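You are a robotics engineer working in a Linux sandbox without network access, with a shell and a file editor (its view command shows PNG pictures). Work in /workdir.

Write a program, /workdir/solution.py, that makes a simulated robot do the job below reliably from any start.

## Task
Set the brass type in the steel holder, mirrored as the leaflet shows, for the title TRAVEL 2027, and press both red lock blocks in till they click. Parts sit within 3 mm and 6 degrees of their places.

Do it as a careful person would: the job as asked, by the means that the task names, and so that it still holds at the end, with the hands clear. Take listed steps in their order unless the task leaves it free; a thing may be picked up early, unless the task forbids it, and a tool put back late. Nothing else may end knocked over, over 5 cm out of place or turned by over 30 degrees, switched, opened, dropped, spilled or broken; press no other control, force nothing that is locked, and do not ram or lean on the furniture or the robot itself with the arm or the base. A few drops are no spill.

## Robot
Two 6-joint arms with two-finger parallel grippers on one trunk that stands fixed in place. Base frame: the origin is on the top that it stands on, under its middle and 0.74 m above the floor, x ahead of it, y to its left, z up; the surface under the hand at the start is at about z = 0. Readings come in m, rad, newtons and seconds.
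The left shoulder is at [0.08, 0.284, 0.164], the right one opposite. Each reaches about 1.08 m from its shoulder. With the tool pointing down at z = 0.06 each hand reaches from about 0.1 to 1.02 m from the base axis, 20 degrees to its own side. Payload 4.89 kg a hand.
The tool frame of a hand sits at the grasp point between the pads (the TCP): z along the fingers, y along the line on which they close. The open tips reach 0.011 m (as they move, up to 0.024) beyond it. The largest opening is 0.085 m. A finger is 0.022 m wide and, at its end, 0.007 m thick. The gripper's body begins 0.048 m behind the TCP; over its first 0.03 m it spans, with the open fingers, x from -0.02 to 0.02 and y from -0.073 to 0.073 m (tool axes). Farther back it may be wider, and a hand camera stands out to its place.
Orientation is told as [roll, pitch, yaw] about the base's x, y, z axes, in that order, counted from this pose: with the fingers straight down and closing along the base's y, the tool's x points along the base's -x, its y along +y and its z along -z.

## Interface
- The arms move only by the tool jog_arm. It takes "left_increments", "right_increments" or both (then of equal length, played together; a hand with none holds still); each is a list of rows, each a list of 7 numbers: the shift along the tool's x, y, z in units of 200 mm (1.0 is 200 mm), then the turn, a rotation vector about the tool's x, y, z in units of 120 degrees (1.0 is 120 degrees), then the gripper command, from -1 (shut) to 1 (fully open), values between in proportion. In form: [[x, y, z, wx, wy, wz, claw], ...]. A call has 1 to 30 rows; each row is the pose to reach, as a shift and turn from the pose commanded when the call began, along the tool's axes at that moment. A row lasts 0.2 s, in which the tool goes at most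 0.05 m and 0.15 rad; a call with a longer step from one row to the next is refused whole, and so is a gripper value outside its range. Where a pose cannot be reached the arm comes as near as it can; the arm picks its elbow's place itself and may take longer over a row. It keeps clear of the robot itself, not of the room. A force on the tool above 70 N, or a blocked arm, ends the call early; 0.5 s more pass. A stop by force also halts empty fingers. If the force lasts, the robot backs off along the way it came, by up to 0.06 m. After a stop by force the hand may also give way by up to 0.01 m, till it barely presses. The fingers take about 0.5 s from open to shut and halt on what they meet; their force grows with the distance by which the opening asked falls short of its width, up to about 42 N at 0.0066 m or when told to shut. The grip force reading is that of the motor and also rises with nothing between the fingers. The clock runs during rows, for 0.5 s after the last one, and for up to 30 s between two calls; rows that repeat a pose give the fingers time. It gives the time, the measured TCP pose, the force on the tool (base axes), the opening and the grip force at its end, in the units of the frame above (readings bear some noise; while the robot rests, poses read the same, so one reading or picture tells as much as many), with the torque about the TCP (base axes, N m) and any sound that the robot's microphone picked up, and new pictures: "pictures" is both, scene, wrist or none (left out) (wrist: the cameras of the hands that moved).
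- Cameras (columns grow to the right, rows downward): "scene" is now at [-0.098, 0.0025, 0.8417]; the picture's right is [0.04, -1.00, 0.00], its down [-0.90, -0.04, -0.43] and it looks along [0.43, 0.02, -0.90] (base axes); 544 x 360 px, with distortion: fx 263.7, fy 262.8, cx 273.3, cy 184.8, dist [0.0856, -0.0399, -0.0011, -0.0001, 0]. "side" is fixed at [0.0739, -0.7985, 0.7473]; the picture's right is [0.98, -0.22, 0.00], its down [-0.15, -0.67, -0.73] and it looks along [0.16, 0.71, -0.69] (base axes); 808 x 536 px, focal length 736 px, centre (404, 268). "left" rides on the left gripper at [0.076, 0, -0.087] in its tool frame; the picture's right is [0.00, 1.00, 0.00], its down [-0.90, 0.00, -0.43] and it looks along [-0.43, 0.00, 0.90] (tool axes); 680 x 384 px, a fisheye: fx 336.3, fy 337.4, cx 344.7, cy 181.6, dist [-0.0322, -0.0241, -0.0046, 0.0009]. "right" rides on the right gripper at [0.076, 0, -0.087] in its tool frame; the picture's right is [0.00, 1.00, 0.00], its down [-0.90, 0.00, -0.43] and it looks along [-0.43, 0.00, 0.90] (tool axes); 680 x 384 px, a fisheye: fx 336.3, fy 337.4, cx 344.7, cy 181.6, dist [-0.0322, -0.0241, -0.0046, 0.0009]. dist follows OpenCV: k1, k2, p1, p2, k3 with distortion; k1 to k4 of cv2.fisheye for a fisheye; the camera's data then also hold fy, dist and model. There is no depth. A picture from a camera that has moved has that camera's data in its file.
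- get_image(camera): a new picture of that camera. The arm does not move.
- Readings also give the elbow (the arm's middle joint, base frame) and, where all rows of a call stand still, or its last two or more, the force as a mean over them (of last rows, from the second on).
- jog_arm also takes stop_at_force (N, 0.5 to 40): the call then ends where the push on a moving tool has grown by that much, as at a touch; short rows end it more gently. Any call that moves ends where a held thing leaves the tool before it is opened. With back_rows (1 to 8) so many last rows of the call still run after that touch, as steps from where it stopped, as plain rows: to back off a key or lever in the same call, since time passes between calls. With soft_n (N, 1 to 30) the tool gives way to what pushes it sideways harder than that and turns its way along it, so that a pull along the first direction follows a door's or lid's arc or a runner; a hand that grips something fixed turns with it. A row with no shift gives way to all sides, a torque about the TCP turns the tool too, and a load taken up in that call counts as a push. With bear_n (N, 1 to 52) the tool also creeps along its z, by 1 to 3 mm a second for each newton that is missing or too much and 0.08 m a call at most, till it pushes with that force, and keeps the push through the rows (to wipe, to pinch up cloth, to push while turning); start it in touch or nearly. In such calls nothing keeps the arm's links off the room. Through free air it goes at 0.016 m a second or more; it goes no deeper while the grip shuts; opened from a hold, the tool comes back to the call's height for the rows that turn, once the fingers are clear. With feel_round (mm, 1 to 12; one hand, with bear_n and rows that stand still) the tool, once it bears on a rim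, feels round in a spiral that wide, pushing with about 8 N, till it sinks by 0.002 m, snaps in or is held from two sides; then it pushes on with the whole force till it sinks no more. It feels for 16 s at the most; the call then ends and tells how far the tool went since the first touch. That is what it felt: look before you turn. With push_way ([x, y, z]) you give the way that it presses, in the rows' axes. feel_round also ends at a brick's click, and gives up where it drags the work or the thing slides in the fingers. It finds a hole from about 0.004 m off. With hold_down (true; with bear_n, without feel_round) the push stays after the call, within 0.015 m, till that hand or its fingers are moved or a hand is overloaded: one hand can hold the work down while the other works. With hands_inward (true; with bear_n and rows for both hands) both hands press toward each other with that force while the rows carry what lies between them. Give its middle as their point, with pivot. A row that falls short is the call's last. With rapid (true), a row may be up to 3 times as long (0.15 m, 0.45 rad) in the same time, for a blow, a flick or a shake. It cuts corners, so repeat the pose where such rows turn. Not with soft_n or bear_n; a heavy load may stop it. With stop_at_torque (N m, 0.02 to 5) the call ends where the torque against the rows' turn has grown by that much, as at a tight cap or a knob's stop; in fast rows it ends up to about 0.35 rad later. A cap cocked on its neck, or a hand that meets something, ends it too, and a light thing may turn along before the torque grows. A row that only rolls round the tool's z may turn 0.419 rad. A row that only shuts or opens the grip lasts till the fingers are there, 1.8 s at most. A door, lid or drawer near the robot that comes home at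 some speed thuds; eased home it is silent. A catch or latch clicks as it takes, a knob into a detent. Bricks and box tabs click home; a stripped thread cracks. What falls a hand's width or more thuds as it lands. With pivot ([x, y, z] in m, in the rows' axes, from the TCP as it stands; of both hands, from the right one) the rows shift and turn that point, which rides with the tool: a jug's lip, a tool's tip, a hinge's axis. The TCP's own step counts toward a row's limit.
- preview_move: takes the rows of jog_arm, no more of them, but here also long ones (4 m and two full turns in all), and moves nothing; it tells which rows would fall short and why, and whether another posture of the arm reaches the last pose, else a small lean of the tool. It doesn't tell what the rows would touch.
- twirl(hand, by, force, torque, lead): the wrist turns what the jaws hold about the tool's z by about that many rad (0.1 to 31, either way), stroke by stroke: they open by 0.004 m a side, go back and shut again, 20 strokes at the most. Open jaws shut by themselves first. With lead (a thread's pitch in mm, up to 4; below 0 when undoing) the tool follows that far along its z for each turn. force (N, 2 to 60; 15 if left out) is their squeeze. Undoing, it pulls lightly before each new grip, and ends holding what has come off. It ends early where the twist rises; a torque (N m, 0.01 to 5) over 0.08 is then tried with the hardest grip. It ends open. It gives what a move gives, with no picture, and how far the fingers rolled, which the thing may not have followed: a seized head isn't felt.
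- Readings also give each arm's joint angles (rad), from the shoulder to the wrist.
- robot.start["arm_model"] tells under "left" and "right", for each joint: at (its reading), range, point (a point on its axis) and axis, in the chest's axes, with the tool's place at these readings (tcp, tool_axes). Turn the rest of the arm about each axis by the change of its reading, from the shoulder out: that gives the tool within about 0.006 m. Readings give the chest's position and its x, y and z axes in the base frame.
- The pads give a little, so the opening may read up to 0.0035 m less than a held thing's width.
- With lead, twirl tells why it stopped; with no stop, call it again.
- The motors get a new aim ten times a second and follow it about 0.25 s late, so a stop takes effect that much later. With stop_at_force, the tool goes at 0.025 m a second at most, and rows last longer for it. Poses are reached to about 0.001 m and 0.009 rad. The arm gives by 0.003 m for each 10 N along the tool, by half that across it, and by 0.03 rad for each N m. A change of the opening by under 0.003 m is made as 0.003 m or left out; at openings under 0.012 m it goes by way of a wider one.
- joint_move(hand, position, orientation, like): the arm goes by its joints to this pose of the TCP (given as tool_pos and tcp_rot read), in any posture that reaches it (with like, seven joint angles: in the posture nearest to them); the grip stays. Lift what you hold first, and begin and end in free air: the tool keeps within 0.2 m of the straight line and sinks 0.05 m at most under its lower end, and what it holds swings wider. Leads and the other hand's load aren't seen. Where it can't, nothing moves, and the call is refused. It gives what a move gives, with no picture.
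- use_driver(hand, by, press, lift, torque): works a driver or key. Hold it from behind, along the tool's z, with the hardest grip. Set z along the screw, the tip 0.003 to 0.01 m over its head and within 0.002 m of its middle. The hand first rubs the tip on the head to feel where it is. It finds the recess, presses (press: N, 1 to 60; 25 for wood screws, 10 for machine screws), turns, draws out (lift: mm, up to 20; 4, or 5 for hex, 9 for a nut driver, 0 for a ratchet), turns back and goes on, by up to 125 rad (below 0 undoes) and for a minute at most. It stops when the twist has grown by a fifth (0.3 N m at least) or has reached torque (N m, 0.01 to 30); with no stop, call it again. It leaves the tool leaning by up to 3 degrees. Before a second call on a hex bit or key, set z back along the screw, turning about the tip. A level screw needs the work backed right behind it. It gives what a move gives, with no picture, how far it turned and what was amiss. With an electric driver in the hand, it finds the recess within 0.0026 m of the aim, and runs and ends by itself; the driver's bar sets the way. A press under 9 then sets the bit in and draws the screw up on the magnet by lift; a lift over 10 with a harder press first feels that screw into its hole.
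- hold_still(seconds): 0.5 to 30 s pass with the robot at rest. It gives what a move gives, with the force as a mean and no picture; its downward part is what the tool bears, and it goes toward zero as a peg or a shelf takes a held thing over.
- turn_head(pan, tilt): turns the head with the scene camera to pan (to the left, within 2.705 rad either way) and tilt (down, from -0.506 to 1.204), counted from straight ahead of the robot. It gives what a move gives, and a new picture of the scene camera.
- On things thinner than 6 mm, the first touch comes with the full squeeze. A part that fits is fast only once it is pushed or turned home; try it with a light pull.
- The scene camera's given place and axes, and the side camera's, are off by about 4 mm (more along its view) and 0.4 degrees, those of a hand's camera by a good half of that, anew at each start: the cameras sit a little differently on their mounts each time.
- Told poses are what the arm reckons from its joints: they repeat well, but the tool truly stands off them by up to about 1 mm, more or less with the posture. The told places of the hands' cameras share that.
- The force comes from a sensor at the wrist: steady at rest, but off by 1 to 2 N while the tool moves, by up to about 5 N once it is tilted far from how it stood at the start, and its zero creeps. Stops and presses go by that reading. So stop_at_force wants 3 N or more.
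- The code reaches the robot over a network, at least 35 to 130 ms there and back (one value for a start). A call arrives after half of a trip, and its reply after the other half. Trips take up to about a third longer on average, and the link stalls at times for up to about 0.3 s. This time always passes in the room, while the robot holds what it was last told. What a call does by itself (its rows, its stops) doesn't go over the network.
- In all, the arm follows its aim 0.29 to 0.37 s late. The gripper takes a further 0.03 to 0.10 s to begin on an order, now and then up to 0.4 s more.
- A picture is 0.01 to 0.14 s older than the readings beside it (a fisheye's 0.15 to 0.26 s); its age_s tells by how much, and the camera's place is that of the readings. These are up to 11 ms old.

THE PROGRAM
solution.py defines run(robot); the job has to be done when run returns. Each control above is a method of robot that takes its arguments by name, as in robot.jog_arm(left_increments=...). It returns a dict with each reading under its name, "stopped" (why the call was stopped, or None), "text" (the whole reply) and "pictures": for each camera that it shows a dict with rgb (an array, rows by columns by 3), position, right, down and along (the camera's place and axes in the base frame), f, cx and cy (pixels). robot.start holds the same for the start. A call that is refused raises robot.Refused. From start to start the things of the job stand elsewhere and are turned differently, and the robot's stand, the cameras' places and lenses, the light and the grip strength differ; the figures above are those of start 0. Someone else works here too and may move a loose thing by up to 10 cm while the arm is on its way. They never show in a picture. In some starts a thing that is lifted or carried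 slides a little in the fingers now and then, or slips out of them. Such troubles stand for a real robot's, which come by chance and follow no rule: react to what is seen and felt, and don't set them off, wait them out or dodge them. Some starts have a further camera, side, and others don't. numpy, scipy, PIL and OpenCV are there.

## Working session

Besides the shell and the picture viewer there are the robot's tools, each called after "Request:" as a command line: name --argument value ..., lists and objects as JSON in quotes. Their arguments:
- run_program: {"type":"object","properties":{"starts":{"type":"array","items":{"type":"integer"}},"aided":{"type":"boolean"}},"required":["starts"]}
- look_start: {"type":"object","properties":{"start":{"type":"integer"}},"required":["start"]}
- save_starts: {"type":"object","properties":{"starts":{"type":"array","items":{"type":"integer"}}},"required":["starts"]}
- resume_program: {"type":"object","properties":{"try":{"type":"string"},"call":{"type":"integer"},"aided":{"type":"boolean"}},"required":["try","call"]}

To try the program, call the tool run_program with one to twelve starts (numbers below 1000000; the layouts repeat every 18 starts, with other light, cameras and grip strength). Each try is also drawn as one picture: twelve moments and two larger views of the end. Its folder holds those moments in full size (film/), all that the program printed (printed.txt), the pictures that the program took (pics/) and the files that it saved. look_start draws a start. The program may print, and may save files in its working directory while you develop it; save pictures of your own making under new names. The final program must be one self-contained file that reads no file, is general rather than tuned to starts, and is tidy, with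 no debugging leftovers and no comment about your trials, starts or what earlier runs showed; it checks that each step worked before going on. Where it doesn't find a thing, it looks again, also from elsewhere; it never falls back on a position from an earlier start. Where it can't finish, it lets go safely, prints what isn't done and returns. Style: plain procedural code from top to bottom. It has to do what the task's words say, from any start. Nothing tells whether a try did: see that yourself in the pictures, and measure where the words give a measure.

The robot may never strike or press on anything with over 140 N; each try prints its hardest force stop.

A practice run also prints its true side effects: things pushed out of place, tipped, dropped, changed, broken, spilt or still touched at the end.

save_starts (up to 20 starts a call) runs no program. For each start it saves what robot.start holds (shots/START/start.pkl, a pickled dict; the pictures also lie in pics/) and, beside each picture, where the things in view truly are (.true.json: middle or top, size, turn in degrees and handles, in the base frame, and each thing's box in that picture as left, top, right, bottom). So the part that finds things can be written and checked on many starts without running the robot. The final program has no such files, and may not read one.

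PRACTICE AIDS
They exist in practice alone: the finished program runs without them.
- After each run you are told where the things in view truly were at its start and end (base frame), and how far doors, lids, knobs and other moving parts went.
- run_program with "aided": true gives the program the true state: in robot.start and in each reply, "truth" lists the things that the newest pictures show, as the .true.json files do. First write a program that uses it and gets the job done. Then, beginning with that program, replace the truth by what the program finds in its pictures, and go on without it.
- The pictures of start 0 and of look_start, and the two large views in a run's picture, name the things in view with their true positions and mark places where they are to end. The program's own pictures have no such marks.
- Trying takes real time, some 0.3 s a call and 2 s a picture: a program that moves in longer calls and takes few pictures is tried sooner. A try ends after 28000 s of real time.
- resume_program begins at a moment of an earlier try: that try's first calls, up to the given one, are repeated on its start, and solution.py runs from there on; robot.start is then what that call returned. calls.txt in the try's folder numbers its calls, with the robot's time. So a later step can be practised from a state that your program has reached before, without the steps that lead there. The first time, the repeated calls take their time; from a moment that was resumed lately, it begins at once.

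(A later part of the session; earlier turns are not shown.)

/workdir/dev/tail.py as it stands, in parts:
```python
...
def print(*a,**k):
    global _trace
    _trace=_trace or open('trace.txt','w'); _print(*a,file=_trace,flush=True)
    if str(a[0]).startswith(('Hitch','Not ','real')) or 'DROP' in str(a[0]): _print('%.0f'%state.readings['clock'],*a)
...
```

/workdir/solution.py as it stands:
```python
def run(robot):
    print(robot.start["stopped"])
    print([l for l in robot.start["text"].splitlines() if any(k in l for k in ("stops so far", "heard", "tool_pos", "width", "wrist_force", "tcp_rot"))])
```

Request:
resume_program --try "042_start241" --call 400

```text
start 241: the program ran to its end; ended at 640 s after 0 calls; force stops 1, the hardest at 70 N; side effects: none; picture: runs/044_start241/film.png
truly, at the start (base frame, m): steel type holder middle [0.197, 0.015, 0.015], turned -102.0 degrees; letter t type middle [0.221, 0.214, 0.02], turned -90.0 degrees; letter r type middle [0.174, -0.324, 0.012], turned 15.0 degrees; letter a type middle [0.121, 0.248, 0.012], turned -19.0 degrees; letter v type middle [0.221, -0.174, 0.02], turned -90.0 degrees; letter e type middle [0.256, 0.369, 0.012], turned 17.0 degrees; letter l type middle [0.159, -0.226, 0.02], turned -90.0 degrees; diamond type middle [0.221, -0.226, 0.02], turned -90.0 degrees; figure two type middle [0.159, 0.214, 0.02], turned -90.0 degrees; figure nought type middle [0.216, 0.36, 0.012], turned 132.0 degrees; figure two type middle [0.221, -0.122, 0.02], turned -90.0 degrees; figure seven type middle [0.241, -0.325, 0.012], turned 12.0 degrees; diamond type middle [0.257, 0.242, 0.012], turned 177.0 degrees; red lock block middle [0.148, 0.365, 0.013], turned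 126.0 degrees; red lock block middle [0.159, -0.278, 0.021], turned -90.0 degrees; type leaflet middle [0.432, 0.02, 0.133], turned -100.0 degrees
truly, at the end (base frame, m): steel type holder middle [0.197, 0.015, 0.015], turned -102.0 degrees; letter t type middle [0.183, -0.04, 0.03], turned -102.0 degrees; letter r type middle [0.186, -0.022, 0.03], turned -102.0 degrees; letter a type middle [0.19, -0.004, 0.03], turned -102.0 degrees; letter v type middle [0.194, 0.013, 0.03], turned -102.0 degrees; letter e type middle [0.197, 0.031, 0.03], turned -102.0 degrees; letter l type middle [0.201, 0.048, 0.03], turned -102.0 degrees; diamond type middle [0.14, -0.031, 0.03], turned -102.0 degrees; figure two type middle [0.159, 0.214, 0.02], turned -90.0 degrees; figure nought type middle [0.216, 0.36, 0.012], turned 132.0 degrees; figure two type middle [0.238, -0.04, 0.009], turned -27.0 degrees; figure seven type middle [0.241, -0.325, 0.012], turned 12.0 degrees; diamond type middle [0.257, 0.242, 0.012], turned 177.0 degrees; red lock block middle [0.206, 0.391, 0.013], turned 129.0 degrees; red lock block middle [0.206, 0.069, 0.031], turned -102.0 degrees; right type case middle [0.19, -0.2, 0.006], turned -90.0 degrees
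None
['left_tool_pos: [0.2163, -0.1367, 0.1505]', 'left_tcp_rot: [0.004, -0.002, -1.843]', 'left_wrist_force: [0.8, -0.1, -0.9]', 'left_width: 0.085', 'right_tool_pos: [-0.2435, -0.6399, 0.5012]', 'right_tcp_rot: [-0.002, 0.0, -2.88]', 'right_wrist_force: [0.1, -1.2, -0.1]', 'right_width: 0.0324', 'stops so far: 1, the hardest at 70 N']
```

Request:
resume_program --try "042_start241" --call 326

```text
start 241: the program ran to its end; ended at 502 s after 0 calls; force stops 0; side effects: none; picture: runs/045_start241/film.png
truly, at the start (base frame, m): steel type holder middle [0.197, 0.015, 0.015], turned -102.0 degrees; letter t type middle [0.221, 0.214, 0.02], turned -90.0 degrees; letter r type middle [0.174, -0.324, 0.012], turned 15.0 degrees; letter a type middle [0.121, 0.248, 0.012], turned -19.0 degrees; letter v type middle [0.221, -0.174, 0.02], turned -90.0 degrees; letter e type middle [0.256, 0.369, 0.012], turned 17.0 degrees; letter l type middle [0.159, -0.226, 0.02], turned -90.0 degrees; diamond type middle [0.221, -0.226, 0.02], turned -90.0 degrees; figure two type middle [0.159, 0.214, 0.02], turned -90.0 degrees; figure nought type middle [0.216, 0.36, 0.012], turned 132.0 degrees; figure two type middle [0.221, -0.122, 0.02], turned -90.0 degrees; figure seven type middle [0.241, -0.325, 0.012], turned 12.0 degrees; diamond type middle [0.257, 0.242, 0.012], turned 177.0 degrees; red lock block middle [0.148, 0.365, 0.013], turned 126.0 degrees; red lock block middle [0.159, -0.278, 0.021], turned -90.0 degrees; type leaflet middle [0.432, 0.02, 0.133], turned -100.0 degrees
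truly, at the end (base frame, m): steel type holder middle [0.197, 0.015, 0.015], turned -102.0 degrees; letter t type middle [0.183, -0.04, 0.03], turned -102.0 degrees; letter r type middle [0.186, -0.022, 0.03], turned -102.0 degrees; letter a type middle [0.19, -0.004, 0.03], turned -102.0 degrees; letter v type middle [0.194, 0.013, 0.03], turned -102.0 degrees; letter e type middle [0.197, 0.031, 0.03], turned -102.0 degrees; letter l type middle [0.201, 0.048, 0.03], turned -102.0 degrees; diamond type middle [0.221, -0.226, 0.02], turned -90.0 degrees; figure two type middle [0.159, 0.214, 0.02], turned -90.0 degrees; figure nought type middle [0.216, 0.36, 0.012], turned 132.0 degrees; figure two type middle [0.221, -0.122, 0.02], turned -90.0 degrees; figure seven type middle [0.241, -0.325, 0.012], turned 12.0 degrees; diamond type middle [0.257, 0.242, 0.012], turned 177.0 degrees; red lock block middle [0.206, 0.391, 0.013], turned 129.0 degrees; red lock block middle [0.159, -0.278, 0.021], turned -90.0 degrees; left type case middle [0.19, 0.24, 0.006], turned -90.0 degrees
None
['left_tool_pos: [0.1581, 0.3591, 0.0382]', 'left_tcp_rot: [-0.003, 0.628, -0.424]', 'left_wrist_force: [1.1, -2.8, 0.6]', 'left_width: 0.0', 'right_tool_pos: [-0.2435, -0.6399, 0.5012]', 'right_tcp_rot: [-0.002, 0.0, -2.88]', 'right_wrist_force: [0.6, -1.1, -0.2]', 'right_width: 0.0324']
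```

Request:
resume_program --try "042_start241" --call 364

```text
start 241: the program ran to its end; ended at 593 s after 0 calls; force stops 0; side effects: quoin is still touched; picture: runs/046_start241/film.png
truly, at the start (base frame, m): steel type holder middle [0.197, 0.015, 0.015], turned -102.0 degrees; letter t type middle [0.221, 0.214, 0.02], turned -90.0 degrees; letter r type middle [0.174, -0.324, 0.012], turned 15.0 degrees; letter a type middle [0.121, 0.248, 0.012], turned -19.0 degrees; letter v type middle [0.221, -0.174, 0.02], turned -90.0 degrees; letter e type middle [0.256, 0.369, 0.012], turned 17.0 degrees; letter l type middle [0.159, -0.226, 0.02], turned -90.0 degrees; diamond type middle [0.221, -0.226, 0.02], turned -90.0 degrees; figure two type middle [0.159, 0.214, 0.02], turned -90.0 degrees; figure nought type middle [0.216, 0.36, 0.012], turned 132.0 degrees; figure two type middle [0.221, -0.122, 0.02], turned -90.0 degrees; figure seven type middle [0.241, -0.325, 0.012], turned 12.0 degrees; diamond type middle [0.257, 0.242, 0.012], turned 177.0 degrees; red lock block middle [0.148, 0.365, 0.013], turned 126.0 degrees; red lock block middle [0.159, -0.278, 0.021], turned -90.0 degrees; type leaflet middle [0.432, 0.02, 0.133], turned -100.0 degrees
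truly, at the end (base frame, m): steel type holder middle [0.197, 0.015, 0.015], turned -102.0 degrees; letter t type middle [0.183, -0.04, 0.03], turned -102.0 degrees; letter r type middle [0.186, -0.022, 0.03], turned -102.0 degrees; letter a type middle [0.19, -0.004, 0.03], turned -102.0 degrees; letter v type middle [0.194, 0.013, 0.03], turned -102.0 degrees; letter e type middle [0.197, 0.031, 0.03], turned -102.0 degrees; letter l type middle [0.201, 0.048, 0.03], turned -102.0 degrees; diamond type middle [0.221, -0.226, 0.02], turned -90.0 degrees; figure two type middle [0.159, 0.214, 0.02], turned -90.0 degrees; figure nought type middle [0.216, 0.36, 0.012], turned 132.0 degrees; figure two type middle [0.221, -0.122, 0.02], turned -90.0 degrees; figure seven type middle [0.241, -0.325, 0.012], turned 12.0 degrees; diamond type middle [0.257, 0.242, 0.012], turned 177.0 degrees; red lock block middle [0.206, 0.391, 0.013], turned 129.0 degrees; red lock block middle [0.205, 0.069, 0.033], turned -101.0 degrees; left type case middle [0.19, 0.24, 0.006], turned -90.0 degrees
stopped in row 1 (left hand): it sank and bears again, or is held from two sides; the commanded pose is now the measured one
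['left_tool_pos: [0.2049, 0.0702, 0.062]', 'left_tcp_rot: [0.032, 0.033, -1.864]', 'left_wrist_force: [0.5, -0.2, 0.6]', 'left_width: 0.0166', 'right_tool_pos: [-0.2435, -0.6399, 0.5012]', 'right_tcp_rot: [-0.002, 0.0, -2.88]', 'right_wrist_force: [0.4, -0.9, -0.3]', 'right_width: 0.0324']
```

Request:
resume_program --try "042_start241" --call 371

```text
start 241: the program ran to its end; ended at 605 s after 0 calls; force stops 0; side effects: quoin is still touched; picture: runs/047_start241/film.png
truly, at the start (base frame, m): steel type holder middle [0.197, 0.015, 0.015], turned -102.0 degrees; letter t type middle [0.221, 0.214, 0.02], turned -90.0 degrees; letter r type middle [0.174, -0.324, 0.012], turned 15.0 degrees; letter a type middle [0.121, 0.248, 0.012], turned -19.0 degrees; letter v type middle [0.221, -0.174, 0.02], turned -90.0 degrees; letter e type middle [0.256, 0.369, 0.012], turned 17.0 degrees; letter l type middle [0.159, -0.226, 0.02], turned -90.0 degrees; diamond type middle [0.221, -0.226, 0.02], turned -90.0 degrees; figure two type middle [0.159, 0.214, 0.02], turned -90.0 degrees; figure nought type middle [0.216, 0.36, 0.012], turned 132.0 degrees; figure two type middle [0.221, -0.122, 0.02], turned -90.0 degrees; figure seven type middle [0.241, -0.325, 0.012], turned 12.0 degrees; diamond type middle [0.257, 0.242, 0.012], turned 177.0 degrees; red lock block middle [0.148, 0.365, 0.013], turned 126.0 degrees; red lock block middle [0.159, -0.278, 0.021], turned -90.0 degrees; type leaflet middle [0.432, 0.02, 0.133], turned -100.0 degrees
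truly, at the end (base frame, m): steel type holder middle [0.197, 0.015, 0.015], turned -102.0 degrees; letter t type middle [0.183, -0.04, 0.03], turned -102.0 degrees; letter r type middle [0.186, -0.022, 0.03], turned -102.0 degrees; letter a type middle [0.19, -0.004, 0.03], turned -102.0 degrees; letter v type middle [0.194, 0.013, 0.03], turned -102.0 degrees; letter e type middle [0.197, 0.031, 0.03], turned -102.0 degrees; letter l type middle [0.201, 0.048, 0.03], turned -102.0 degrees; diamond type middle [0.221, -0.226, 0.02], turned -90.0 degrees; figure two type middle [0.159, 0.214, 0.02], turned -90.0 degrees; figure nought type middle [0.216, 0.36, 0.012], turned 132.0 degrees; figure two type middle [0.221, -0.122, 0.02], turned -90.0 degrees; figure seven type middle [0.241, -0.325, 0.012], turned 12.0 degrees; diamond type middle [0.257, 0.242, 0.012], turned 177.0 degrees; red lock block middle [0.206, 0.391, 0.013], turned 129.0 degrees; red lock block middle [0.206, 0.069, 0.031], turned -102.0 degrees; left type case middle [0.19, 0.24, 0.006], turned -90.0 degrees
None
['left_tool_pos: [0.2064, 0.0734, 0.068]', 'left_tcp_rot: [0.021, 0.004, -1.833]', 'left_wrist_force: [-4.3, 3.5, 30.8]', 'left_width: 0.0', 'right_tool_pos: [-0.2436, -0.64, 0.5011]', 'right_tcp_rot: [-0.002, 0.0, -2.88]', 'right_wrist_force: [0.4, -1.1, -0.5]', 'right_width: 0.0324', 'heard: snap']
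```

Request:
resume_program --try "042_start241" --call 396

```text
start 241: the program ran to its end; ended at 639 s after 0 calls; force stops 0; side effects: none; picture: runs/048_start241/film.png
truly, at the start (base frame, m): steel type holder middle [0.197, 0.015, 0.015], turned -102.0 degrees; letter t type middle [0.221, 0.214, 0.02], turned -90.0 degrees; letter r type middle [0.174, -0.324, 0.012], turned 15.0 degrees; letter a type middle [0.121, 0.248, 0.012], turned -19.0 degrees; letter v type middle [0.221, -0.174, 0.02], turned -90.0 degrees; letter e type middle [0.256, 0.369, 0.012], turned 17.0 degrees; letter l type middle [0.159, -0.226, 0.02], turned -90.0 degrees; diamond type middle [0.221, -0.226, 0.02], turned -90.0 degrees; figure two type middle [0.159, 0.214, 0.02], turned -90.0 degrees; figure nought type middle [0.216, 0.36, 0.012], turned 132.0 degrees; figure two type middle [0.221, -0.122, 0.02], turned -90.0 degrees; figure seven type middle [0.241, -0.325, 0.012], turned 12.0 degrees; diamond type middle [0.257, 0.242, 0.012], turned 177.0 degrees; red lock block middle [0.148, 0.365, 0.013], turned 126.0 degrees; red lock block middle [0.159, -0.278, 0.021], turned -90.0 degrees; type leaflet middle [0.432, 0.02, 0.133], turned -100.0 degrees
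truly, at the end (base frame, m): steel type holder middle [0.197, 0.015, 0.015], turned -102.0 degrees; letter t type middle [0.183, -0.04, 0.03], turned -102.0 degrees; letter r type middle [0.186, -0.022, 0.03], turned -102.0 degrees; letter a type middle [0.19, -0.004, 0.03], turned -102.0 degrees; letter v type middle [0.194, 0.013, 0.03], turned -102.0 degrees; letter e type middle [0.197, 0.031, 0.03], turned -102.0 degrees; letter l type middle [0.201, 0.048, 0.03], turned -102.0 degrees; diamond type middle [0.219, -0.226, 0.02], turned -90.0 degrees; figure two type middle [0.159, 0.214, 0.02], turned -90.0 degrees; figure nought type middle [0.216, 0.36, 0.012], turned 132.0 degrees; figure two type middle [0.221, -0.122, 0.02], turned -90.0 degrees; figure seven type middle [0.241, -0.325, 0.012], turned 12.0 degrees; diamond type middle [0.257, 0.242, 0.012], turned 177.0 degrees; red lock block middle [0.206, 0.391, 0.013], turned 129.0 degrees; red lock block middle [0.206, 0.069, 0.031], turned -102.0 degrees; right type case middle [0.189, -0.2, 0.006], turned -90.0 degrees
None
['left_tool_pos: [0.2101, -0.1189, 0.1041]', 'left_tcp_rot: [0.028, 0.005, -1.615]', 'left_wrist_force: [1.1, -0.4, -1.3]', 'left_width: 0.0101', 'right_tool_pos: [-0.2435, -0.6399, 0.5012]', 'right_tcp_rot: [-0.002, 0.0, -2.88]', 'right_wrist_force: [0.5, -1.4, -0.2]', 'right_width: 0.0324']
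```

```bash
cd /workdir && cp dev/final_v9.py solution.py && md5sum solution.py runs/041_start221/solution.py runs/042_start244/solution.py && python3 -c "import solution" && rm -rf __pycache__
python3 - <<'E'
import ast,re
s=open('/workdir/solution.py').read(); t=ast.parse(s)
names=[n.name for n in t.body if isinstance(n,(ast.FunctionDef,ast.ClassDef))]
print('unused:',[n for n in names if len(re.findall(r'\b'+n+r'\b',s))<2 and n!='run'])
print('file/debug use:',re.findall(r'\bopen\(|pickle|imread|imwrite|truth|np\.load|np\.save',s))
print([l.strip() for l in s.splitlines() if 'print(' in l])
E
cat runs/04[12]_*/printed.txt | sed -E 's/Hitch with the [A-Za-z0-9]+: //; s/the (lock|brass|[A-Z0-9]) /X /' | sort | uniq -c
echo tries with slips: $(grep -l slipped runs/04[12]_*/printed.txt | wc -l) of $(ls -d runs/04[12]_* | wc -l)
```

```text
1cb8ceec46de69abcd5e3826cb836350  solution.py
1cb8ceec46de69abcd5e3826cb836350  runs/041_start221/solution.py
1cb8ceec46de69abcd5e3826cb836350  runs/042_start244/solution.py
unused: []
file/debug use: []
['print(f"Hitch with the {slot.kind}: {hitch}.")', 'print(f"Not sure: the {part.kind} does not show in its place.")', 'print(f"Hitch: {hitch}.")', 'print(f"Not done: the {slot.kind} is not set.")']
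      1 X has shifted in the fingers.
      3 X is not where it was seen.
     24 a part slipped out of the fingers.
      1 it did not click.
      4 the fingers did not close on X as they should.
tries with slips: 11 of 24
```

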